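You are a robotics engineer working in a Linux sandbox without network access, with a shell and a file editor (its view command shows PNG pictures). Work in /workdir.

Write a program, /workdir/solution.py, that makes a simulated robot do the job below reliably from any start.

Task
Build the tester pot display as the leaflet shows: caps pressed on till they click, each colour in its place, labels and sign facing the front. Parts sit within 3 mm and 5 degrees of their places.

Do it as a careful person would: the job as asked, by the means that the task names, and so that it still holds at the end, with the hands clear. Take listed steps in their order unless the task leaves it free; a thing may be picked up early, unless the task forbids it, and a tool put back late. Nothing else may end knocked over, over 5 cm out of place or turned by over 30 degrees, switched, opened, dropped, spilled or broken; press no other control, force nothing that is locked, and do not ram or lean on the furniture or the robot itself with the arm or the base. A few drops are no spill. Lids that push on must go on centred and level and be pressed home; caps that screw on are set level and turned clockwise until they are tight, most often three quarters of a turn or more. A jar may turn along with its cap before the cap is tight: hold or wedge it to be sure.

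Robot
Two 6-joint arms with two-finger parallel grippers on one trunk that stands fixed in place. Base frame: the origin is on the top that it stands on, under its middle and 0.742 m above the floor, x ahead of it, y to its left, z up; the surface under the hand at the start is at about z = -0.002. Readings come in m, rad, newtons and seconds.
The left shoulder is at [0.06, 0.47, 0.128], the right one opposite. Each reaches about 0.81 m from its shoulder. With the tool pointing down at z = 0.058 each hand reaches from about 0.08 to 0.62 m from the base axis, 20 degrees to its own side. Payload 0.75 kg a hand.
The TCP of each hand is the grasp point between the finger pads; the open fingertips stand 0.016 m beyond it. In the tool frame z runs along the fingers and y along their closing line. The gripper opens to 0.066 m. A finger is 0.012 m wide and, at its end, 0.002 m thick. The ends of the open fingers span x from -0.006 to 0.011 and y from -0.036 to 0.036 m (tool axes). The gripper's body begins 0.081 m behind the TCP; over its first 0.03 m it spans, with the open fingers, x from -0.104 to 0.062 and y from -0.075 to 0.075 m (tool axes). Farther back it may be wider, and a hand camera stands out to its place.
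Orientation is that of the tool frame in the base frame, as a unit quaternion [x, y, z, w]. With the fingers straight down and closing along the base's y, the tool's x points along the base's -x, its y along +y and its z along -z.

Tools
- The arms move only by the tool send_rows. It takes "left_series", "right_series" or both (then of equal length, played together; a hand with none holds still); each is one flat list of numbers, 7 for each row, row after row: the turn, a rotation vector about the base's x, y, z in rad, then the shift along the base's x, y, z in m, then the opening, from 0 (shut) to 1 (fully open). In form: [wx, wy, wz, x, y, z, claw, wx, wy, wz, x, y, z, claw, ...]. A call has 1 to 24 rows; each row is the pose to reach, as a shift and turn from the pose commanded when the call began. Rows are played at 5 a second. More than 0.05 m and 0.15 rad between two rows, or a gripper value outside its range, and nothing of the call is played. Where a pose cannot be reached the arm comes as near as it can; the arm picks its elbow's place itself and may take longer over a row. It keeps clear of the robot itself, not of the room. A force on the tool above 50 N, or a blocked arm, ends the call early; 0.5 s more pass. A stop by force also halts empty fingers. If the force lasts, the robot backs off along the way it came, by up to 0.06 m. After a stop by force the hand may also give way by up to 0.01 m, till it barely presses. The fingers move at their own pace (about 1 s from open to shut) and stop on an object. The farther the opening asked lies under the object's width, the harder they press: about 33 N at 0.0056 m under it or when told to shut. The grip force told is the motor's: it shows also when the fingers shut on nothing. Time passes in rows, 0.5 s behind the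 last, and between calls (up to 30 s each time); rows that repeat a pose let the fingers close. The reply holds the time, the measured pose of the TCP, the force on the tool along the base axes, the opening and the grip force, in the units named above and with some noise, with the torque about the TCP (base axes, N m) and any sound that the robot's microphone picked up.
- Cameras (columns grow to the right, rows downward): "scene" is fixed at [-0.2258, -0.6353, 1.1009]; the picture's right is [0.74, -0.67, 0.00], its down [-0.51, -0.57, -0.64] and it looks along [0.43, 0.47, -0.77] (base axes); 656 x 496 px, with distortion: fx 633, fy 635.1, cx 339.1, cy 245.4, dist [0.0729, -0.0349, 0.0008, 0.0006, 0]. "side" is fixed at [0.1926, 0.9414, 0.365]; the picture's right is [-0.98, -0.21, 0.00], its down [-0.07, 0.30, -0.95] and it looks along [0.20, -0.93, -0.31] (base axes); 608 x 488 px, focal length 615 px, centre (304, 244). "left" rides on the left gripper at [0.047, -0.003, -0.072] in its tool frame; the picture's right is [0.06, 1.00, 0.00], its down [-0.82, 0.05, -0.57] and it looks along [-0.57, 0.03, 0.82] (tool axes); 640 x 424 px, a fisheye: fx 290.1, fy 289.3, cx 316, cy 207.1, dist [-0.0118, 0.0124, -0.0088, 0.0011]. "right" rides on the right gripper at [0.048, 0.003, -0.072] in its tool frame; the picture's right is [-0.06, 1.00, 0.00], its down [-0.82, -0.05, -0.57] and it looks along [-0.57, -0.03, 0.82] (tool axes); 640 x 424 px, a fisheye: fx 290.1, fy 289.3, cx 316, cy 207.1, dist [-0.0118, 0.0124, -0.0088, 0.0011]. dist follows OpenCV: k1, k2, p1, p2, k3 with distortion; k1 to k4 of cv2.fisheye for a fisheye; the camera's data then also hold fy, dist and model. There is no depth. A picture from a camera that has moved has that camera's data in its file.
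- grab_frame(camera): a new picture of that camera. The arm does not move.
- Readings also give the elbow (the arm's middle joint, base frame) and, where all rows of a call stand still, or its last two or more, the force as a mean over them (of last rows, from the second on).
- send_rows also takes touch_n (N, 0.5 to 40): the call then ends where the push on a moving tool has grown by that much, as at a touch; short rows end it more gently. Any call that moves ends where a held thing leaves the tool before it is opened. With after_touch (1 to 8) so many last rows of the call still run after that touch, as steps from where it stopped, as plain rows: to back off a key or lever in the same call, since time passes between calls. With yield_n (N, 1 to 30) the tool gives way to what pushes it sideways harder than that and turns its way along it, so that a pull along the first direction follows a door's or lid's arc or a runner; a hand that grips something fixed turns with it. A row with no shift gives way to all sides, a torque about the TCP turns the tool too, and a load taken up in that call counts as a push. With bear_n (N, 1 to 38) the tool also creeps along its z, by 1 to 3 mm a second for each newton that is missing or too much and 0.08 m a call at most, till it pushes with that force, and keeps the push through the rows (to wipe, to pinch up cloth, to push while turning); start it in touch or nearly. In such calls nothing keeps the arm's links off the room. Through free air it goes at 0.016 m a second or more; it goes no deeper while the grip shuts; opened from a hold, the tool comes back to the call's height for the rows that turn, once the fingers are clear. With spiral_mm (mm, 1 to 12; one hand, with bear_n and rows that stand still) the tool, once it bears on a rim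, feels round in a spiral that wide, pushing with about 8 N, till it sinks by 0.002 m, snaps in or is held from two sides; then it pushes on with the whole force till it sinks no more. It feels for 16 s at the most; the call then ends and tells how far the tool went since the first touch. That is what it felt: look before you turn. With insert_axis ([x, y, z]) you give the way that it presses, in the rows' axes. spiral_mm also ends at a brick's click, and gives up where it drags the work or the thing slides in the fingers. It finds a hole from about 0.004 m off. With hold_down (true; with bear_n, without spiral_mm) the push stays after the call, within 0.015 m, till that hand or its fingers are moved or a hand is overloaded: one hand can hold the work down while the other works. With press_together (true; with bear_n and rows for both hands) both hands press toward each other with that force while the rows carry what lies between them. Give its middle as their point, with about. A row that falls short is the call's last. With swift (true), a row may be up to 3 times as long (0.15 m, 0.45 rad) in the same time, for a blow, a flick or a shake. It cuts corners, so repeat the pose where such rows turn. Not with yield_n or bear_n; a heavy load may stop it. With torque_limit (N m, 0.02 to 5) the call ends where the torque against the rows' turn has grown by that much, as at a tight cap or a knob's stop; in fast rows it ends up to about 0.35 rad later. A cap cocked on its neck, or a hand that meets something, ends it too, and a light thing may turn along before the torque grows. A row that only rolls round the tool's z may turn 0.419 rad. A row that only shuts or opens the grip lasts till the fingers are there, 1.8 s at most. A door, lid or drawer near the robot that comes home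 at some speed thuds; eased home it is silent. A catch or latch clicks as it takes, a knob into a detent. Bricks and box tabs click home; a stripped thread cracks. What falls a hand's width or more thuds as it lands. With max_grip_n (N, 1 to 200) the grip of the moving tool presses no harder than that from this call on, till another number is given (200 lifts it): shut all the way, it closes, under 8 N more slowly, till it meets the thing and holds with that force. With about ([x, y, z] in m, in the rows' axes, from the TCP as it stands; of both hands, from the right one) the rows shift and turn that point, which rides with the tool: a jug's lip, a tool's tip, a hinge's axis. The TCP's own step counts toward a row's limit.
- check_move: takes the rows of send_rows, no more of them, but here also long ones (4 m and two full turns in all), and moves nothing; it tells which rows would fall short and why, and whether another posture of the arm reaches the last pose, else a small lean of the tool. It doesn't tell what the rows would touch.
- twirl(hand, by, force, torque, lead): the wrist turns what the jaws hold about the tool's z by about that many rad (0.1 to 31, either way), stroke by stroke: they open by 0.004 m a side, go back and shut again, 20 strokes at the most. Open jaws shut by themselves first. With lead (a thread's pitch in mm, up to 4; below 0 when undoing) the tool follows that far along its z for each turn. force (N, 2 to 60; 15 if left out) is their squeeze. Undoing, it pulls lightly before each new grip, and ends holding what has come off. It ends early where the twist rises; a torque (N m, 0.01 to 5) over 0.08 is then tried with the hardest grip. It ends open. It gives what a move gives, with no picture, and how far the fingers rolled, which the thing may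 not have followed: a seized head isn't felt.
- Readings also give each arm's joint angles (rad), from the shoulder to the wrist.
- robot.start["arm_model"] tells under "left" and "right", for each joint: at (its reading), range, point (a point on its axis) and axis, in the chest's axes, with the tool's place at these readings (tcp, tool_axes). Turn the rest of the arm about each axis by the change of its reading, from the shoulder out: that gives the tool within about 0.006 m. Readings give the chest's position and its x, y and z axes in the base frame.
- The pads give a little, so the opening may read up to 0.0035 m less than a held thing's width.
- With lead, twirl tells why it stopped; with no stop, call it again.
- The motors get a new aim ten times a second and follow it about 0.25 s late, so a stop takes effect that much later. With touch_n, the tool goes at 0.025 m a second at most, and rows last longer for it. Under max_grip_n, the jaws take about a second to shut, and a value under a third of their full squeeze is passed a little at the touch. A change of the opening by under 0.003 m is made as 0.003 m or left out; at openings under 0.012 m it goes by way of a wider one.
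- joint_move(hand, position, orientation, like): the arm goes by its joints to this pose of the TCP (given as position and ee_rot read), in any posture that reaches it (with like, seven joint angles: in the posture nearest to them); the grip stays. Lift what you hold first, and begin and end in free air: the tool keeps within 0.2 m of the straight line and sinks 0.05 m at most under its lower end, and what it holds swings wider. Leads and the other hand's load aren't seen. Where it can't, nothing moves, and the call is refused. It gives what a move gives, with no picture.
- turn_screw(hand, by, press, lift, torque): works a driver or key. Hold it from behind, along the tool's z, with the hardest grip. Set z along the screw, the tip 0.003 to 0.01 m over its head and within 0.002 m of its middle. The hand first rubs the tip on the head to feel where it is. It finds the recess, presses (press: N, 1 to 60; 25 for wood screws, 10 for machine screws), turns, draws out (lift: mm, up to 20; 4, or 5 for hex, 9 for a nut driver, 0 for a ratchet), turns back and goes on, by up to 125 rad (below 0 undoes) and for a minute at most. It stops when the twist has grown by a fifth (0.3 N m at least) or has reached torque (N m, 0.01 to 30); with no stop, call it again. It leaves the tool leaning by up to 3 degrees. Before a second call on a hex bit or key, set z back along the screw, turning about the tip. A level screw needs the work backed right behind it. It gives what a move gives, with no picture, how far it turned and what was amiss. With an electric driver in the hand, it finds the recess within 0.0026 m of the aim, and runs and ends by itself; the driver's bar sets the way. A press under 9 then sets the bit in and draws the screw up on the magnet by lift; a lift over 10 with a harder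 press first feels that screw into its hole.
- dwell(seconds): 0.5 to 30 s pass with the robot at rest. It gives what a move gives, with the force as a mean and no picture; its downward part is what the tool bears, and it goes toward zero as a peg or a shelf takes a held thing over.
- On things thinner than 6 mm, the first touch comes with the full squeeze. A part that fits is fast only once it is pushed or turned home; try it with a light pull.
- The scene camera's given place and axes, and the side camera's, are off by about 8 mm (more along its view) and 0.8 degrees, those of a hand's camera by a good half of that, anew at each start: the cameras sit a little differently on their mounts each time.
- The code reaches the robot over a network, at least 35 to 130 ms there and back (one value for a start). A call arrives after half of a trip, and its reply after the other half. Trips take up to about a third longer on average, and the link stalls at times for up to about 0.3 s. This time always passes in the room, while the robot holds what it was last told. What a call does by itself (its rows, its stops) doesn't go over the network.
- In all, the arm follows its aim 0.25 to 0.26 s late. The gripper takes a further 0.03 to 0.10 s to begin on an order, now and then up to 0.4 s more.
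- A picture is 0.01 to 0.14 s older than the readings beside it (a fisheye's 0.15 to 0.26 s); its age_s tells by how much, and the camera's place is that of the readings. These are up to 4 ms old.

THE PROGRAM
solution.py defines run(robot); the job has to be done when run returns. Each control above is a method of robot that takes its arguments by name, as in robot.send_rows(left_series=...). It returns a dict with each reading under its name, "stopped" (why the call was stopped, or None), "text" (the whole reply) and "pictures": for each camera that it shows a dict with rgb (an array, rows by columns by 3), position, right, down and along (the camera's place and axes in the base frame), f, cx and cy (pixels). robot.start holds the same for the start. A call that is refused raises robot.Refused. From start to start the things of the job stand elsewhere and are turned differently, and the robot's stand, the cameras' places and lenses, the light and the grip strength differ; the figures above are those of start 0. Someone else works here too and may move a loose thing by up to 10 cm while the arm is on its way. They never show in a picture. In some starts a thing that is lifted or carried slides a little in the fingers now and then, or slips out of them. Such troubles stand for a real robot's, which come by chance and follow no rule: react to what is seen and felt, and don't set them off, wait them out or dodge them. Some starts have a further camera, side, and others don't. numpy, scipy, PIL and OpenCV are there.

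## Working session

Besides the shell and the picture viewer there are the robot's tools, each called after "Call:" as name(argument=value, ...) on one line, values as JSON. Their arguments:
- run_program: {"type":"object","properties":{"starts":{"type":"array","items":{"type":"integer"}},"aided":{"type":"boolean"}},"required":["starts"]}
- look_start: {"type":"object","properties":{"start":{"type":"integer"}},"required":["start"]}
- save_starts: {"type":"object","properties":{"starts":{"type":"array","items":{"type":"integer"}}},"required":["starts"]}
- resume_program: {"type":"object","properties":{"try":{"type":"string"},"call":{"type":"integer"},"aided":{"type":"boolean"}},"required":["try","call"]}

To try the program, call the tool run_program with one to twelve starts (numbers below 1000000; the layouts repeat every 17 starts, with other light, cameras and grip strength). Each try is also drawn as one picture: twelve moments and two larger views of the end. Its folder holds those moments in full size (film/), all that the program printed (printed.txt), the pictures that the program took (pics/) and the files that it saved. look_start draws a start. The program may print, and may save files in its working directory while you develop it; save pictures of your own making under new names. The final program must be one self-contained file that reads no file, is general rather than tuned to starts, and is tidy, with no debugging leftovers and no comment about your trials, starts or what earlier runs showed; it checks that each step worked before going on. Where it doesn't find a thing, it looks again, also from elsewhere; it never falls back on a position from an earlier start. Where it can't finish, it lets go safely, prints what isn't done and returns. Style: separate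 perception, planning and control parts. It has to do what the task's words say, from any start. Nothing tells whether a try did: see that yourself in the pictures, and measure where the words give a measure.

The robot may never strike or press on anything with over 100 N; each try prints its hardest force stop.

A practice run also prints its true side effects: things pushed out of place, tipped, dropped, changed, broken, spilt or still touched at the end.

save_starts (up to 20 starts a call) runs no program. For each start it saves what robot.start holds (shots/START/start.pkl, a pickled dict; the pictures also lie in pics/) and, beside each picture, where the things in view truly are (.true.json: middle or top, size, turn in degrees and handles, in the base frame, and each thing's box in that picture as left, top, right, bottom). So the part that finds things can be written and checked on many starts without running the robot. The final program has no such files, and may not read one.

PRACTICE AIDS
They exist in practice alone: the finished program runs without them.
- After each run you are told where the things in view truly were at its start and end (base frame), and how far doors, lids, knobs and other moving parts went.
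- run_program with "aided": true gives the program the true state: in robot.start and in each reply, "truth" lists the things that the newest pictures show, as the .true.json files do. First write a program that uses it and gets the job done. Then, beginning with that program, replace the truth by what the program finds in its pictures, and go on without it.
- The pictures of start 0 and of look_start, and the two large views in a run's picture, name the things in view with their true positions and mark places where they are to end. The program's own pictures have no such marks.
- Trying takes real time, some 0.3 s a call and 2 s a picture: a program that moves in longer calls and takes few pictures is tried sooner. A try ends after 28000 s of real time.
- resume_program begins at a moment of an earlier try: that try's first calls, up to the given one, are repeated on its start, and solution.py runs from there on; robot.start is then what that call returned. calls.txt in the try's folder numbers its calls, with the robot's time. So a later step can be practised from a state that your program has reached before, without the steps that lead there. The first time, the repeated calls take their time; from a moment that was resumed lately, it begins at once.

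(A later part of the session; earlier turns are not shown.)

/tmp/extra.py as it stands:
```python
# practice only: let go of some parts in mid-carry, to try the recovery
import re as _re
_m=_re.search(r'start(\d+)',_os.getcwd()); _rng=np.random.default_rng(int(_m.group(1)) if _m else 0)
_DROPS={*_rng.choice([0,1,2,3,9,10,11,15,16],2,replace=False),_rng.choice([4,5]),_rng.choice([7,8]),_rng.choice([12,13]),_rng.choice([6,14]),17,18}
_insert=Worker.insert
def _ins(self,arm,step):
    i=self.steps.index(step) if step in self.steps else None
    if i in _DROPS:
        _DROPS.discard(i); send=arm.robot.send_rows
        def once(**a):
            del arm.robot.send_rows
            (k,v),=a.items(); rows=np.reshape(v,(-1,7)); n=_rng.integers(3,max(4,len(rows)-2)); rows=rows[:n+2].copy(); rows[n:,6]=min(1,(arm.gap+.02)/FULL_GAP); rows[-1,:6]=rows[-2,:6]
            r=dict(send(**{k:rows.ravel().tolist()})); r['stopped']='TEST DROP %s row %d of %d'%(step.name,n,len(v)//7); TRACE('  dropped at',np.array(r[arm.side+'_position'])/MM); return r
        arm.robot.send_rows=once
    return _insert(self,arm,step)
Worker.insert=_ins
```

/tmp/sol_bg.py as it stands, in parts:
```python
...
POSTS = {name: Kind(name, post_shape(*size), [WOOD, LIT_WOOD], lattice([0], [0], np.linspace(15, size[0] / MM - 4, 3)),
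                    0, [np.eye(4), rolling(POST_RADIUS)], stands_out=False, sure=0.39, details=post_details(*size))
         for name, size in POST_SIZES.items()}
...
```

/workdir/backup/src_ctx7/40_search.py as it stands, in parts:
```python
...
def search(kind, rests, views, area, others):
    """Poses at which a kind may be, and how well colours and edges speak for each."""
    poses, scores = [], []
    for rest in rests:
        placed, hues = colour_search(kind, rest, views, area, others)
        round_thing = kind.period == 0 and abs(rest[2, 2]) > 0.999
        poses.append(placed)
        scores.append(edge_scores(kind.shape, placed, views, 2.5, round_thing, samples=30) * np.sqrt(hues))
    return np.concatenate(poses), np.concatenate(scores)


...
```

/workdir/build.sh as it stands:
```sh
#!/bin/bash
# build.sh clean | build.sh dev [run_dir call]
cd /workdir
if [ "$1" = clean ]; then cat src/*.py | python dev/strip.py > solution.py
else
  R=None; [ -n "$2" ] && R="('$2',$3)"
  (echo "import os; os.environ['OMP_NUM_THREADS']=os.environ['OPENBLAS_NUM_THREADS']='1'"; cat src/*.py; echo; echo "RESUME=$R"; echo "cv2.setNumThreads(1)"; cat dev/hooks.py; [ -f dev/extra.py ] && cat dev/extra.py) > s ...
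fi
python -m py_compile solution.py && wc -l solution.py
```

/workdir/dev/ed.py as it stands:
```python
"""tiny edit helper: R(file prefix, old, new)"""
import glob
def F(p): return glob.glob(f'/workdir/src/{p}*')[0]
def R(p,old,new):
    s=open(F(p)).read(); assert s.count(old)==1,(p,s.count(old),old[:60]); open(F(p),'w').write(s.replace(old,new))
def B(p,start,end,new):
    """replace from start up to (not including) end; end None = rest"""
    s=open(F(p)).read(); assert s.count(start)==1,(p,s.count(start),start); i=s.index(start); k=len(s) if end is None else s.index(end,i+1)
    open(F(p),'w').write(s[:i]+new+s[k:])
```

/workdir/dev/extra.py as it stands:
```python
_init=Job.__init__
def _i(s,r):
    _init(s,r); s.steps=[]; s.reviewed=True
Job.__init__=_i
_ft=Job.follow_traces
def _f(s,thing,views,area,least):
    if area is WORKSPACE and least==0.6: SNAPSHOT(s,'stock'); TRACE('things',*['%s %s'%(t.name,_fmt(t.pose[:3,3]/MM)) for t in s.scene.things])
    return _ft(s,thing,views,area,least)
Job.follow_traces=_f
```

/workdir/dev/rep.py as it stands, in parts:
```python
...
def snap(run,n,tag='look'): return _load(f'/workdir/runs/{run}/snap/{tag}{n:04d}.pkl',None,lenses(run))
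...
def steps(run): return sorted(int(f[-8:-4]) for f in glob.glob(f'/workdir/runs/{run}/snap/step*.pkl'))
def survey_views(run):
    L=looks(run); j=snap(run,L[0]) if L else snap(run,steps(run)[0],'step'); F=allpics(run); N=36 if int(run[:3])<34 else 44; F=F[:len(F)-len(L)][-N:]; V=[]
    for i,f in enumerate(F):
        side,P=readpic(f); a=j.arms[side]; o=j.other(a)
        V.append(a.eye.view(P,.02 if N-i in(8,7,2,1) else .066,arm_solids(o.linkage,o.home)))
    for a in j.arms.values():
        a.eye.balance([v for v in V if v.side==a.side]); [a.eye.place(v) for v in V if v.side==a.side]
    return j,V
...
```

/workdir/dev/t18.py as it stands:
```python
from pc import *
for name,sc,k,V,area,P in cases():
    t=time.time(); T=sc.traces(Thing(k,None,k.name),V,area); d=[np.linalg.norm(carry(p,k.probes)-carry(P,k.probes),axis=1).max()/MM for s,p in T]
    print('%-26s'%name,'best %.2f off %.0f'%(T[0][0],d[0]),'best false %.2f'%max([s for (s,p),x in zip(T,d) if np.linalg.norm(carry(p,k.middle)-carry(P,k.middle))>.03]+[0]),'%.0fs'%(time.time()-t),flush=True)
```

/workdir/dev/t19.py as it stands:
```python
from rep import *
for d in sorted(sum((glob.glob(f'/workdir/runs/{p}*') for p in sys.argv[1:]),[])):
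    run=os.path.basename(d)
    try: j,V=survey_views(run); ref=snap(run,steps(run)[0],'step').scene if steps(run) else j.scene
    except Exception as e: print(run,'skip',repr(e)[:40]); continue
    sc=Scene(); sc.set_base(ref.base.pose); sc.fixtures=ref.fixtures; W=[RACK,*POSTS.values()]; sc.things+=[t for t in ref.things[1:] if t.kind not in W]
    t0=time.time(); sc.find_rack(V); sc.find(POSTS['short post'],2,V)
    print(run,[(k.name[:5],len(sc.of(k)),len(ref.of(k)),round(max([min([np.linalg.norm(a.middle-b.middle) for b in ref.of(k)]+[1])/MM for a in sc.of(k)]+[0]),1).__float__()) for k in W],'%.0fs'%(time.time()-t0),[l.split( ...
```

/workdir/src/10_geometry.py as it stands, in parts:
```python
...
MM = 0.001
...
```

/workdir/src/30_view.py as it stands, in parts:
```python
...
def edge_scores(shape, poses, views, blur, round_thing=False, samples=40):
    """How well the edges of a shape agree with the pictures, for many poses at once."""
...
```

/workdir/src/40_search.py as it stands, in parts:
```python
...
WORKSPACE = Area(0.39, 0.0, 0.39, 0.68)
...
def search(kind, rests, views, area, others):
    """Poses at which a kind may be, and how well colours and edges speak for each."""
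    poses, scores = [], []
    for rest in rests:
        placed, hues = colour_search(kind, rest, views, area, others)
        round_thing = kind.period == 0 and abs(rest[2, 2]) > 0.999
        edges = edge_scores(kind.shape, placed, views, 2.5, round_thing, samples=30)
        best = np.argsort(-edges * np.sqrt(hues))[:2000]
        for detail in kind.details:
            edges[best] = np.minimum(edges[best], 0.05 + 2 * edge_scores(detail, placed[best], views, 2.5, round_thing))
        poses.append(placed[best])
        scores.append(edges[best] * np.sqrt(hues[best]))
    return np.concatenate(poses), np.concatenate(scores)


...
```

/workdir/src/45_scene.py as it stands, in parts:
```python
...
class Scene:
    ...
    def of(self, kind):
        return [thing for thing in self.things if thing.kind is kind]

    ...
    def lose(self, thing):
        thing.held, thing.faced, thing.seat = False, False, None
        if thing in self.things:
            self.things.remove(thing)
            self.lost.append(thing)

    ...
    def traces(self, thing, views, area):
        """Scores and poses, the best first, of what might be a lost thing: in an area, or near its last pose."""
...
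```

```bash
cd /workdir/dev && python - <<'E'
from ed import *
B('40','''        edges = edge_scores(kind.shape, placed, views, 2.5, round_thing, samples=30)''','''    return np.concatenate(poses), np.concatenate(scores)''','''        poses.append(placed)
        scores.append(edge_scores(kind.shape, placed, views, 2.5, round_thing, samples=30) * np.sqrt(hues))
''')
E
grep -n "search(" ../src/*.py; sed -n '/^def search/,/^def edge_share/p' ../src/40_search.py
export OMP_NUM_THREADS=1 OPENBLAS_NUM_THREADS=1; python t19.py 035 036 039 040 > /tmp/t19.txt 2>&1 & python t18.py; python t19.py 037 043 > /tmp/t19b.txt; wait; cat /tmp/t19.txt /tmp/t19b.txt | grep -v "'rack', 1, 1, 0\..), ('short', 2, 2, 0\..), ('long ', 2, 2, 0"; cat /tmp/t19.txt /tmp/t19b.txt | wc -l
```

```text
../src/30_view.py:116:        self.offsets, self.strengths = self._search(view, np.sign((pull * darker).sum(1)), reach)
../src/30_view.py:118:    def _search(self, view, darker, reach):
../src/40_search.py:55:def colour_search(kind, rest, views, area, others):
../src/40_search.py:102:def search(kind, rests, views, area, others):
../src/40_search.py:106:        placed, hues = colour_search(kind, rest, views, area, others)
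../src/45_scene.py:168:        poses, scores = search(kind, shift(z=self.table) @ rests, views, area, others)
def search(kind, rests, views, area, others):
    """Poses at which a kind may be, and how well colours and edges speak for each."""
    poses, scores = [], []
    for rest in rests:
        placed, hues = colour_search(kind, rest, views, area, others)
        round_thing = kind.period == 0 and abs(rest[2, 2]) > 0.999
        poses.append(placed)
        scores.append(edge_scores(kind.shape, placed, views, 2.5, round_thing, samples=30) * np.sqrt(hues))
    return np.concatenate(poses), np.concatenate(scores)


def edge_share(shape, pose, views, others):
043_start63 survey         best 0.61 off 0 best false 0.20 47s
043_start63 over           best 0.63 off 0 best false 0.16 8s
035_start12 survey         best 0.63 off 3 best false 0.17 50s
039_start46 390 short      best 0.40 off 0 best false 0.22 5s
037_start34 560 short      best 0.51 off 1 best false 0.24 5s
037_start37 1094 long      best 0.58 off 0 best false 0.22 7s
037_start38 538 short      best 0.53 off 1 best false 0.17 5s
037_start39 531 short      best 0.53 off 2 best false 0.16 5s
039_start40 426 short      best 0.49 off 1 best false 0.26 5s
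039_start41 413 short      best 0.57 off 1 best false 0.20 6s
039_start43 391 short      best 0.49 off 1 best false 0.24 5s
039_start44 481 short      best 0.40 off 9 best false 0.11 5s
039_start45 468 short      best 0.59 off 2 best false 0.17 5s
039_start47 478 short      best 0.52 off 0 best false 0.06 6s
037_start35 501 short      best 0.33 off 12 best false 0.15 5s
039_start41 937 long       best 0.43 off 0 best false 0.19 6s
039_start43 1140 long      best 0.41 off 6 best false 0.20 6s
039_start45 1079 long      best 0.50 off 1 best false 0.19 7s
035_start12 [('rack', 1, 1, 0.1), ('short', 1, 2, 0.1), ('long ', 2, 2, 0.1)] 11s ["['short post'] []"]
035_start4 [('rack', 1, 1, 0.1), ('short', 1, 2, 0.1), ('long ', 2, 2, 0.1)] 11s ["['short post'] []"]
036_start26 [('rack', 1, 1, 0.1), ('short', 1, 2, 0.1), ('long ', 2, 2, 0.1)] 11s ["['short post'] []"]
039_start43 [('rack', 1, 1, 0.1), ('short', 1, 2, 0.1), ('long ', 2, 2, 0.1)] 11s ["['short post'] []"]
037_start37 [('rack', 1, 1, 0.1), ('short', 1, 2, 0.1), ('long ', 2, 2, 0.1)] 12s ["['short post'] ['grey']"]
043_start29 skip IndexError('list index out of range')
043_start63 [('rack', 1, 1, 0.1), ('short', 1, 1, 0.1), ('long ', 2, 2, 0.1)] 12s ["['short post'] []"]
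043_start80 skip IndexError('list index out of range')
043_start97 skip IndexError('list index out of range')
50
```

```bash
cd /workdir && rm dev/extra.py && ./build.sh dev && cd dev && cat > t22.py <<'E'
from rep import *
for run in sys.argv[1:]:
    j,V=survey_views(run); sc=snap(run,steps(run)[0],'step').scene; k=POSTS['short post']; t=sc.of(k)[-1]; P=t.pose; sc.lose(t); t.pose=None
    T=sc.traces(t,V,WORKSPACE); print(run,[('%.2f'%s,round(np.linalg.norm((p-P)[:2,3])/MM)) for s,p in T[:4]],flush=True)
E
export OMP_NUM_THREADS=1 OPENBLAS_NUM_THREADS=1; python t22.py 035_start4 036_start26 & python t22.py 039_start43 037_start37; wait
```

```text
2948 solution.py
035_start4 [('0.37', 0), ('0.16', 836), ('0.06', 971), ('0.06', 971)]
039_start43 [('0.38', 1), ('0.19', 225), ('0.13', 931), ('0.13', 940)]
037_start37 [('0.37', 0), ('0.15', 812), ('0.14', 410), ('0.12', 289)]
036_start26 [('0.19', 101), ('0.14', 516), ('0.09', 935), ('0.08', 918)]
```

Call:
run_program(starts=[63,62,71], aided=true)

```text
start 63: the program ran to its end; ended at 1561 s after 1091 calls; force stops 0; side effects: none; picture: runs/045_start63/film.png
truly, at the start (base frame, m): display base middle [0.337, -0.035, 0.008], turned -12.0 degrees; short post middle [0.229, -0.508, 0.034], turned -146.0 degrees; short post middle [0.252, -0.364, 0.015], turned -165.0 degrees; long post middle [0.374, -0.43, 0.066], turned -87.0 degrees; long post middle [0.434, -0.428, 0.066], turned -87.0 degrees; long shelf middle [0.298, -0.236, 0.0], turned -168.0 degrees; short shelf middle [0.315, -0.345, 0.0], turned 3.0 degrees; sign arch middle [0.463, 0.249, 0.043], turned -87.0 degrees; header sign middle [0.595, -0.362, 0.035], turned -83.0 degrees; red tester pot middle [0.303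, 0.253, 0.021], turned -75.0 degrees; orange tester pot middle [0.397, 0.34, 0.021], turned -120.0 degrees; yellow tester pot middle [0.17, 0.134, 0.021], turned -91.0 degrees; green tester pot middle [0.317, 0.329, 0.021], turned -87.0 degrees; teal tester pot middle [0.096, 0.29, 0.021], turned -71.0 degrees; blue tester pot middle [0.395, 0.138, 0.021], turned -132.0 degrees; purple tester pot middle [0.191, 0.214, 0.021], turned 90.0 degrees
truly, at the end (base frame, m): display base middle [0.337, -0.035, 0.008], turned -12.0 degrees; short post middle [0.441, -0.054, 0.044], turned 154.0 degrees; short post middle [0.236, -0.01, 0.044], turned -129.0 degrees; long post middle [0.28, 0.046, 0.071], turned -30.0 degrees; long post middle [0.423, 0.015, 0.071], turned -162.0 degrees; long shelf middle [0.339, -0.032, 0.066], turned 168.0 degrees; short shelf middle [0.352, 0.03, 0.116], turned 168.0 degrees; sign arch middle [0.351, 0.031, 0.161], turned 167.0 degrees; header sign middle [0.352, 0.031, 0.224], turned -13.0 degrees; red tester pot middle [0.231, -0.075, 0.041], turned -12.0 degrees; orange tester pot middle [0.293, -0.088, 0.041], turned -13.0 degrees; yellow tester pot middle [0.356, -0.101, 0.041], turned -10.0 degrees; green tester pot middle [0.419, -0.114, 0.041], turned -12.0 degrees; teal tester pot middle [0.276, -0.018, 0.091], turned -14.0 degrees; blue tester pot middle [0.339, -0.032, 0.091], turned -12.0 degrees; purple tester pot middle [0.402, -0.045, 0.091], turned -11.0 degrees
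Setback: the green is not where it was.
The display is built.
cpu 82

start 62: the program ran to its end; ended at 1097 s after 844 calls; force stops 0; side effects: none; picture: runs/045_start62/film.png
truly, at the start (base frame, m): display base middle [0.405, -0.1, 0.004], turned -95.0 degrees; short post middle [0.477, -0.468, 0.029], turned 144.0 degrees; short post middle [0.153, -0.056, 0.029], turned 91.0 degrees; long post middle [0.338, -0.471, 0.062], turned -93.0 degrees; long post middle [0.397, -0.474, 0.062], turned -93.0 degrees; long shelf middle [0.229, -0.272, -0.004], turned -6.0 degrees; short shelf middle [0.312, -0.358, -0.004], turned -3.0 degrees; sign arch middle [0.518, 0.181, 0.039], turned -94.0 degrees; header sign middle [0.577, -0.462, 0.031], turned -107.0 degrees; red tester pot middle [0.361, 0.188, 0.017], turned -71.0 degrees; orange tester pot middle [0.45, 0.284, 0.017], turned -101.0 degrees; yellow tester pot middle [0.186, 0.062, 0.017], turned -49.0 degrees; green tester pot middle [0.386, 0.266, 0.017], turned -104.0 degrees; teal tester pot middle [0.18, 0.287, 0.017], turned -63.0 degrees; blue tester pot middle [0.459, 0.115, 0.017], turned -11.0 degrees; purple tester pot middle [0.269, 0.137, 0.017], turned -96.0 degrees
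truly, at the end (base frame, m): display base middle [0.405, -0.1, 0.004], turned -95.0 degrees; short post middle [0.4, -0.205, 0.039], turned 145.0 degrees; short post middle [0.417, 0.005, 0.039], turned 116.0 degrees; long post middle [0.466, -0.178, 0.067], turned -16.0 degrees; long post middle [0.479, -0.032, 0.067], turned 114.0 degrees; long shelf middle [0.408, -0.1, 0.062], turned -95.0 degrees; short shelf middle [0.526, -0.15, -0.004], turned -96.0 degrees; sign arch middle [0.518, 0.181, 0.039], turned -94.0 degrees; header sign middle [0.577, -0.462, 0.031], turned -107.0 degrees; red tester pot middle [0.353, 0.0, 0.037], turned -96.0 degrees; orange tester pot middle [0.347, -0.064, 0.037], turned -96.0 degrees; yellow tester pot middle [0.342, -0.127, 0.037], turned -95.0 degrees; green tester pot middle [0.336, -0.189, 0.037], turned -95.0 degrees; teal tester pot middle [0.413, -0.036, 0.087], turned -97.0 degrees; blue tester pot middle [0.408, -0.101, 0.087], turned -93.0 degrees; purple tester pot middle [0.402, -0.164, 0.087], turned -95.0 degrees
Setback: the right arm was stopped: stopped in row 21 (right hand): the held thing left the tool; the commanded pose is now the measured one.
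Setback: no way was found to take the short shelf to its place.
Setback: no way was found to take the short shelf to its place.
Setback: no way was found to take the short shelf to its place.
Setback: no way was found to take the short shelf to its place.
Setback: no way was found to take the short shelf to its place.
Setback: no way was found to take the short shelf to its place.
Not done: place the short shelf, place the pink, place the grey, place the arch, place the sign, check the red, check the orange, check the yellow, check the green, check the teal, check the blue, check the purple.
cpu 45

start 71: the program ran to its end; ended at 1709 s after 1356 calls; force stops 0; side effects: none; picture: runs/045_start71/film.png
truly, at the start (base frame, m): display base middle [0.314, -0.048, 0.004], turned -177.0 degrees; short post middle [0.346, -0.474, 0.03], turned 70.0 degrees; short post middle [0.498, -0.223, 0.03], turned 19.0 degrees; long post middle [0.402, -0.4, 0.062], turned -91.0 degrees; long post middle [0.462, -0.402, 0.062], turned -91.0 degrees; long shelf middle [0.335, -0.23, -0.004], turned 11.0 degrees; short shelf middle [0.334, -0.318, -0.004], turned 5.0 degrees; sign arch middle [0.478, 0.279, 0.039], turned -86.0 degrees; header sign middle [0.589, -0.336, 0.031], turned -99.0 degrees; red tester pot middle [0.321, 0.255, 0.017], turned -41.0 degrees; orange tester pot middle [0.396, 0.366, 0.017], turned -113.0 degrees; yellow tester pot middle [0.153, 0.096, 0.017], turned 119.0 degrees; green tester pot middle [0.304, 0.358, 0.017], turned -15.0 degrees; teal tester pot middle [0.175, 0.347, 0.017], turned -77.0 degrees; blue tester pot middle [0.464, 0.126, 0.017], turned 49.0 degrees; purple tester pot middle [0.189, 0.269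, 0.017], turned -67.0 degrees
truly, at the end (base frame, m): display base middle [0.314, -0.048, 0.004], turned -177.0 degrees; short post middle [0.21, -0.056, 0.04], turned 72.0 degrees; short post middle [0.42, -0.046, 0.04], turned 22.0 degrees; long post middle [0.39, -0.112, 0.067], turned -80.0 degrees; long post middle [0.245, -0.118, 0.067], turned 9.0 degrees; long shelf middle [0.315, -0.051, 0.062], turned 3.0 degrees; short shelf middle [0.318, -0.115, 0.112], turned 3.0 degrees; sign arch middle [0.317, -0.114, 0.157], turned -177.0 degrees; header sign middle [0.316, -0.115, 0.22], turned -177.0 degrees; red tester pot middle [0.407, 0.017, 0.037], turned -178.0 degrees; orange tester pot middle [0.344, 0.013, 0.037], turned -176.0 degrees; yellow tester pot middle [0.28, 0.01, 0.037], turned -179.0 degrees; green tester pot middle [0.216, 0.008, 0.037], turned -177.0 degrees; teal tester pot middle [0.379, -0.048, 0.087], turned -177.0 degrees; blue tester pot middle [0.316, -0.051, 0.087], turned -177.0 degrees; purple tester pot middle [0.252, -0.054, 0.087], turned -177.0 degrees
Setback: the red is not where it was.
Setback: the arch does not go into its place.
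The display is built.
cpu 54
```

View /workdir/runs/045_start62/film.png

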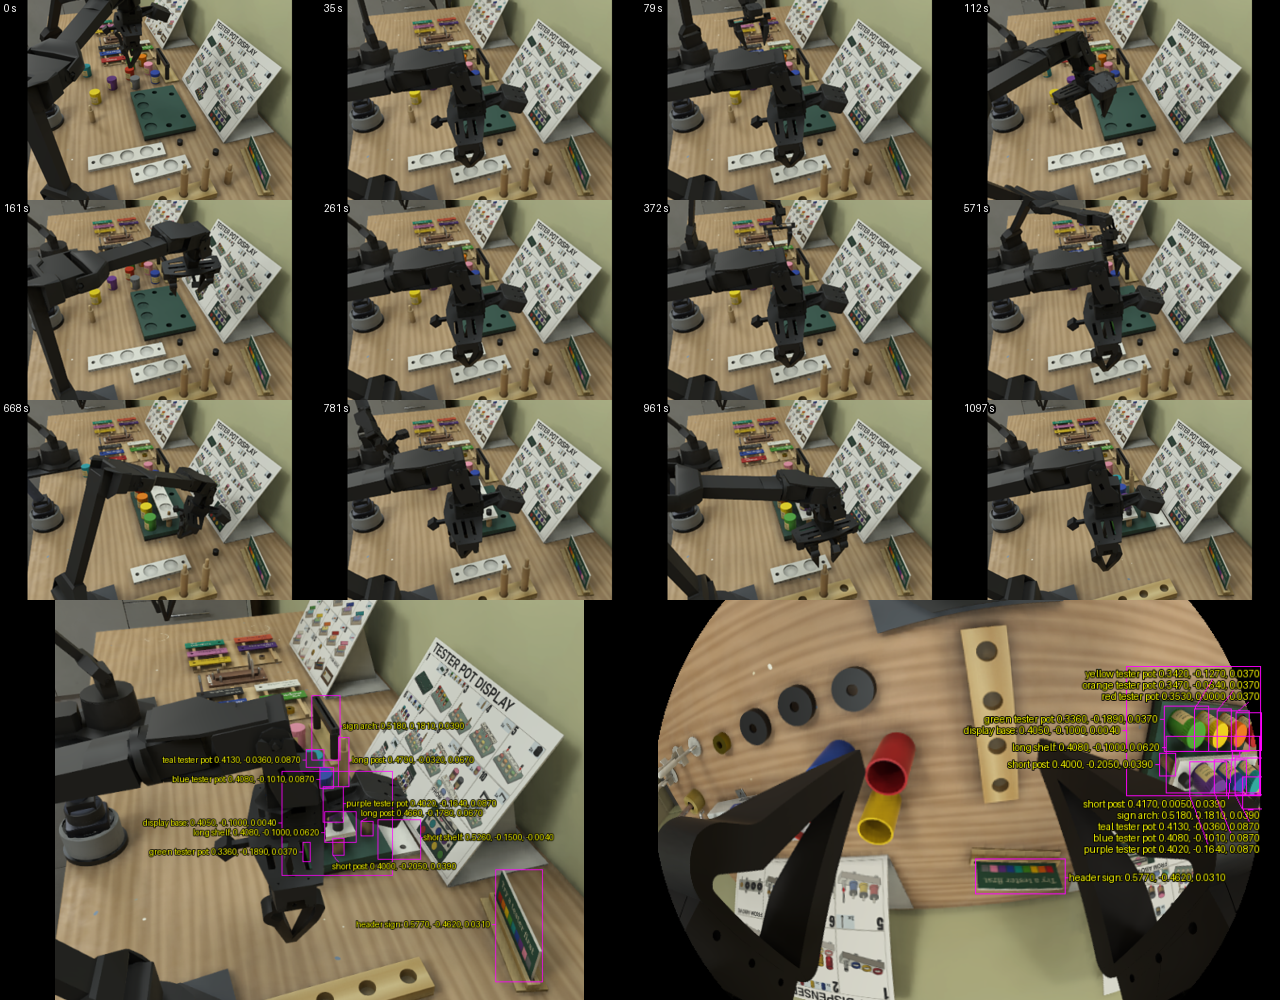

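```bash
cd /workdir && awk '/STEP short shelf/{f=1} f' runs/045_start62/trace.txt | cut -c1-170 | head -14; echo; awk '/STEP arch/{f=1} f' runs/045_start71/trace.txt | cut -c1-150 | head -60
```

```text
782 994s STEP short shelf right 0.8   tilt 10
787 1004s   track short shelf score 0.73 (0.95 0.70 0.42) moved [0.2 -0.0 0.0 -0.0 0.1 -0.0]
791 1008s   track short shelf score 0.64 (0.93 0.69 0.34) moved [-0.2 0.0 0.1 -0.0 0.0 -0.0]
793 1010s   gap 53.4 hold off [-0.8 1.0 -0.2 0.2 0.3 -0.0]
796 1018s     > send_rows stopped in row 21 (right hand): the held thing left the tool; the commanded pose is now the measured one
796 1018s SETBACK the right arm was stopped: stopped in row 21 (right hand): the held thing left the tool; the commanded pose is now the measured one
799 1021s snapshot cpu 37
814 1047s   traces short shelf 0.66 [536.1 -150.4 0.6] 180 0.66 [536.1 -150.4 0.6] 180 0.42 [536.2 -150.4 -9.5] 1
830 1078s   traces short shelf 0.62 [536.4 -149.9 0.6] 180 0.62 [536.4 -149.9 0.6] 180 0.62 [536.4 -149.9 0.7] 180
830 1078s   ends short shelf 0.64 0.42
830 1078s SETBACK no way was found to take the short shelf to its place
832 1082s snapshot cpu 43
832 1082s SETBACK no way was found to take the short shelf to its place
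834 1084s snapshot cpu 43

1049 1368s STEP arch left 5.5 stage air tilt 30
1054 1378s   track arch score 0.54 (0.60 0.50 0.48) moved [6.8 -1.1 0.7 -0.4 -0.1 -0.1]
1058 1382s   track arch score 0.44 (0.60 0.45 0.37) moved [-0.3 -0.5 0.2 -0.4 -0.0 -0.0]
1060 1384s   gap 18.2 hold off [-0.6 -0.0 0.0 -0.2 -0.1 -0.3]
1066 1392s   held 0.63 0.68 124 [0.0 -0.4 -0.2 0.4 0.1 0.5] [6.6 -0.3 3.6 0.4 0.3 0.5] SLID
1070 1398s   track arch score 0.48 (0.66 0.43 0.41) moved [1.3 -0.2 2.4 -0.2 0.8 0.0]
1074 1402s   track arch score 0.47 (0.65 0.48 0.38) moved [1.7 -1.1 -0.4 -0.6 -0.7 0.1]
1078 1406s   gap 18.6 hold off [-1.1 0.2 0.8 0.2 -0.3 0.2]
1089 1428s   display 0.86 135 [-0.2 -0.4 0.1 0.0 -0.3 0.1] [0.5 0.4 0.6]
1089 1428s   support 0.89 30 [0.0 0.0 0.0 -0.0 -0.0 0.1]
1089 1428s   held 0.61 0.61 116 [-2.2 0.4 1.0 -1.3 -0.1 -1.1] [-9.4 0.3 -2.0 -1.5 0.2 -1.1] 
1093 1432s   display 0.87 124 [-0.7 0.2 0.2 -0.0 -0.3 0.0] [0.4 0.4 0.5]
1093 1432s   support 0.89 31 [0.0 0.0 -0.0 0.0 -0.0 0.1]
1093 1432s   held 0.62 0.62 118 [-1.0 -0.1 0.5 -0.2 0.0 -0.2] [-1.6 -0.1 0.9 -0.3 -0.2 -0.2] 
1094 1433s   lower [0.4 -0.5 21.9 0.4 -0.4 21.3] [2.5]
1095 1434s   lower [0.4 -0.0 19.0 0.4 -0.2 18.6] [2.3]
1096 1435s   lower [-0.3 -0.5 16.2 -0.3 -0.6 15.6] [4.0]
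1097 1436s   lower [-2.4 -0.4 16.7 -2.4 -0.8 14.8] [8.0]
1098 1436s   lower [-1.9 -1.0 17.1 -1.9 -1.2 14.5] [10.0]
1099 1437s   lower [-4.3 -2.4 18.5 -4.4 -2.2 14.0] [14.6]
1101 1438s   held 0.62 0.61 119 [-0.0 -0.2 0.1 -0.2 -1.9 0.6] [0.6 -0.1 -0.2 -0.1 -1.9 0.7] 
1101 1438s   height [15.5 15.0]
1107 1444s   display 0.85 124 [-0.5 -0.2 0.2 -0.0 -0.2 -0.1] [0.4 0.4 0.5]
1107 1444s   support 0.89 32 [0.0 0.0 -0.1 -0.0 -0.0 0.1]
1107 1444s   held 0.65 0.58 121 [-1.1 -0.2 0.4 -0.3 0.0 -0.2] [-6.5 -0.1 -4.1 -0.0 -0.1 0.1] 
1108 1445s   lower [0.6 -1.4 21.2 0.6 -0.8 21.0] [2.0]
1109 1446s   lower [0.8 -0.1 17.7 0.8 0.1 17.8] [2.5]
1110 1447s   lower [0.5 0.3 15.2 0.5 -0.4 15.3] [2.0]
1111 1448s   lower [-0.4 -0.1 14.5 -0.4 -0.9 14.0] [5.7]
1112 1448s   lower [-3.7 -1.3 15.7 -3.7 -1.7 13.3] [13.6]
1113 1449s   lower [-3.5 -2.3 16.3 -3.5 -2.0 13.2] [10.2]
1115 1450s   held 0.65 0.66 123 [-1.3 -0.3 0.5 -0.2 -0.9 0.2] [-1.9 -0.3 0.7 -0.3 -0.7 0.1] 
1115 1450s   height [14.1 13.1]
1121 1456s   display 0.85 120 [-0.4 0.1 0.1 0.0 -0.2 -0.0] [0.4 0.4 0.5]
1121 1456s   support 0.89 32 [0.0 0.0 -0.1 -0.0 -0.0 0.1]
1121 1456s   held 0.66 0.67 125 [-1.2 -0.2 0.4 -0.2 0.2 -0.1] [-1.7 -0.2 0.5 -0.2 0.5 -0.0] 
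1122 1457s   lower [0.1 -0.4 21.7 0.1 -0.3 21.3] [1.2]
1123 1458s   lower [0.5 -0.6 18.0 0.5 -0.5 17.9] [1.3]
1124 1458s   lower [0.5 -0.3 15.5 0.5 -0.9 15.6] [2.1]
1125 1459s   lower [0.1 0.3 12.7 0.1 -1.0 12.8] [1.9]
1126 1460s   lower [-1.4 -0.3 12.9 -1.4 -0.8 12.1] [4.5]
1127 1461s   lower [-4.1 -1.3 14.0 -4.2 -1.7 11.4] [13.1]
1128 1462s   lower [-3.7 -1.4 14.4 -3.7 -1.5 11.4] [9.9]
1130 1463s   held 0.67 0.67 128 [-1.0 -0.1 0.1 -0.1 -0.2 0.2] [-1.4 -0.2 0.3 -0.1 -0.1 0.1] 
1130 1463s   height [13.2 10.5]
1136 1469s   display 0.86 119 [-0.4 0.1 0.2 -0.0 -0.2 0.0] [0.4 0.4 0.5]
1136 1469s   support 0.89 32 [-0.0 0.0 -0.1 -0.0 -0.0 0.0]
1136 1469s   held 0.66 0.67 128 [-0.5 -0.1 0.1 -0.1 0.1 -0.0] [-0.7 -0.1 0.2 -0.1 0.2 -0.0] 
1137 1470s   lower [-0.3 1.0 22.7 -0.3 0.2 22.5] [1.4]
1138 1470s   lower [-0.3 0.6 18.5 -0.3 -0.2 18.3] [1.4]
1139 1471s   lower [-0.2 0.5 15.1 -0.2 -0.3 14.8] [2.2]
1140 1472s   lower [-0.5 -0.4 13.2 -0.5 -0.9 12.5] [2.7]
1141 1473s   lower [-1.7 -0.6 12.6 -1.7 -0.8 11.0] [5.1]
1142 1473s   lower [-3.3 -1.8 12.8 -3.3 -1.6 10.2] [12.1]
1143 1474s   lower [-4.5 -2.7 13.6 -4.6 -2.4 10.1] [15.1]
1145 1475s   held 0.66 0.66 128 [-0.2 -0.1 0.1 -0.1 -0.1 0.0] [-0.3 -0.1 0.1 -0.1 -0.1 0.0] 
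1145 1475s   height [13.3 9.8]
1151 1481s   display 0.85 121 [-0.6 -0.0 0.3 0.0 -0.2 -0.1] [0.4 0.4 0.5]
1151 1481s   support 0.89 32 [0.0 -0.1 -0.1 -0.0 -0.0 -0.1]
1151 1481s   held 0.66 0.66 128 [-0.2 -0.0 0.1 -0.0 -0.1 -0.0] [-0.3 -0.1 0.2 -0.0 -0.1 -0.0] 
```

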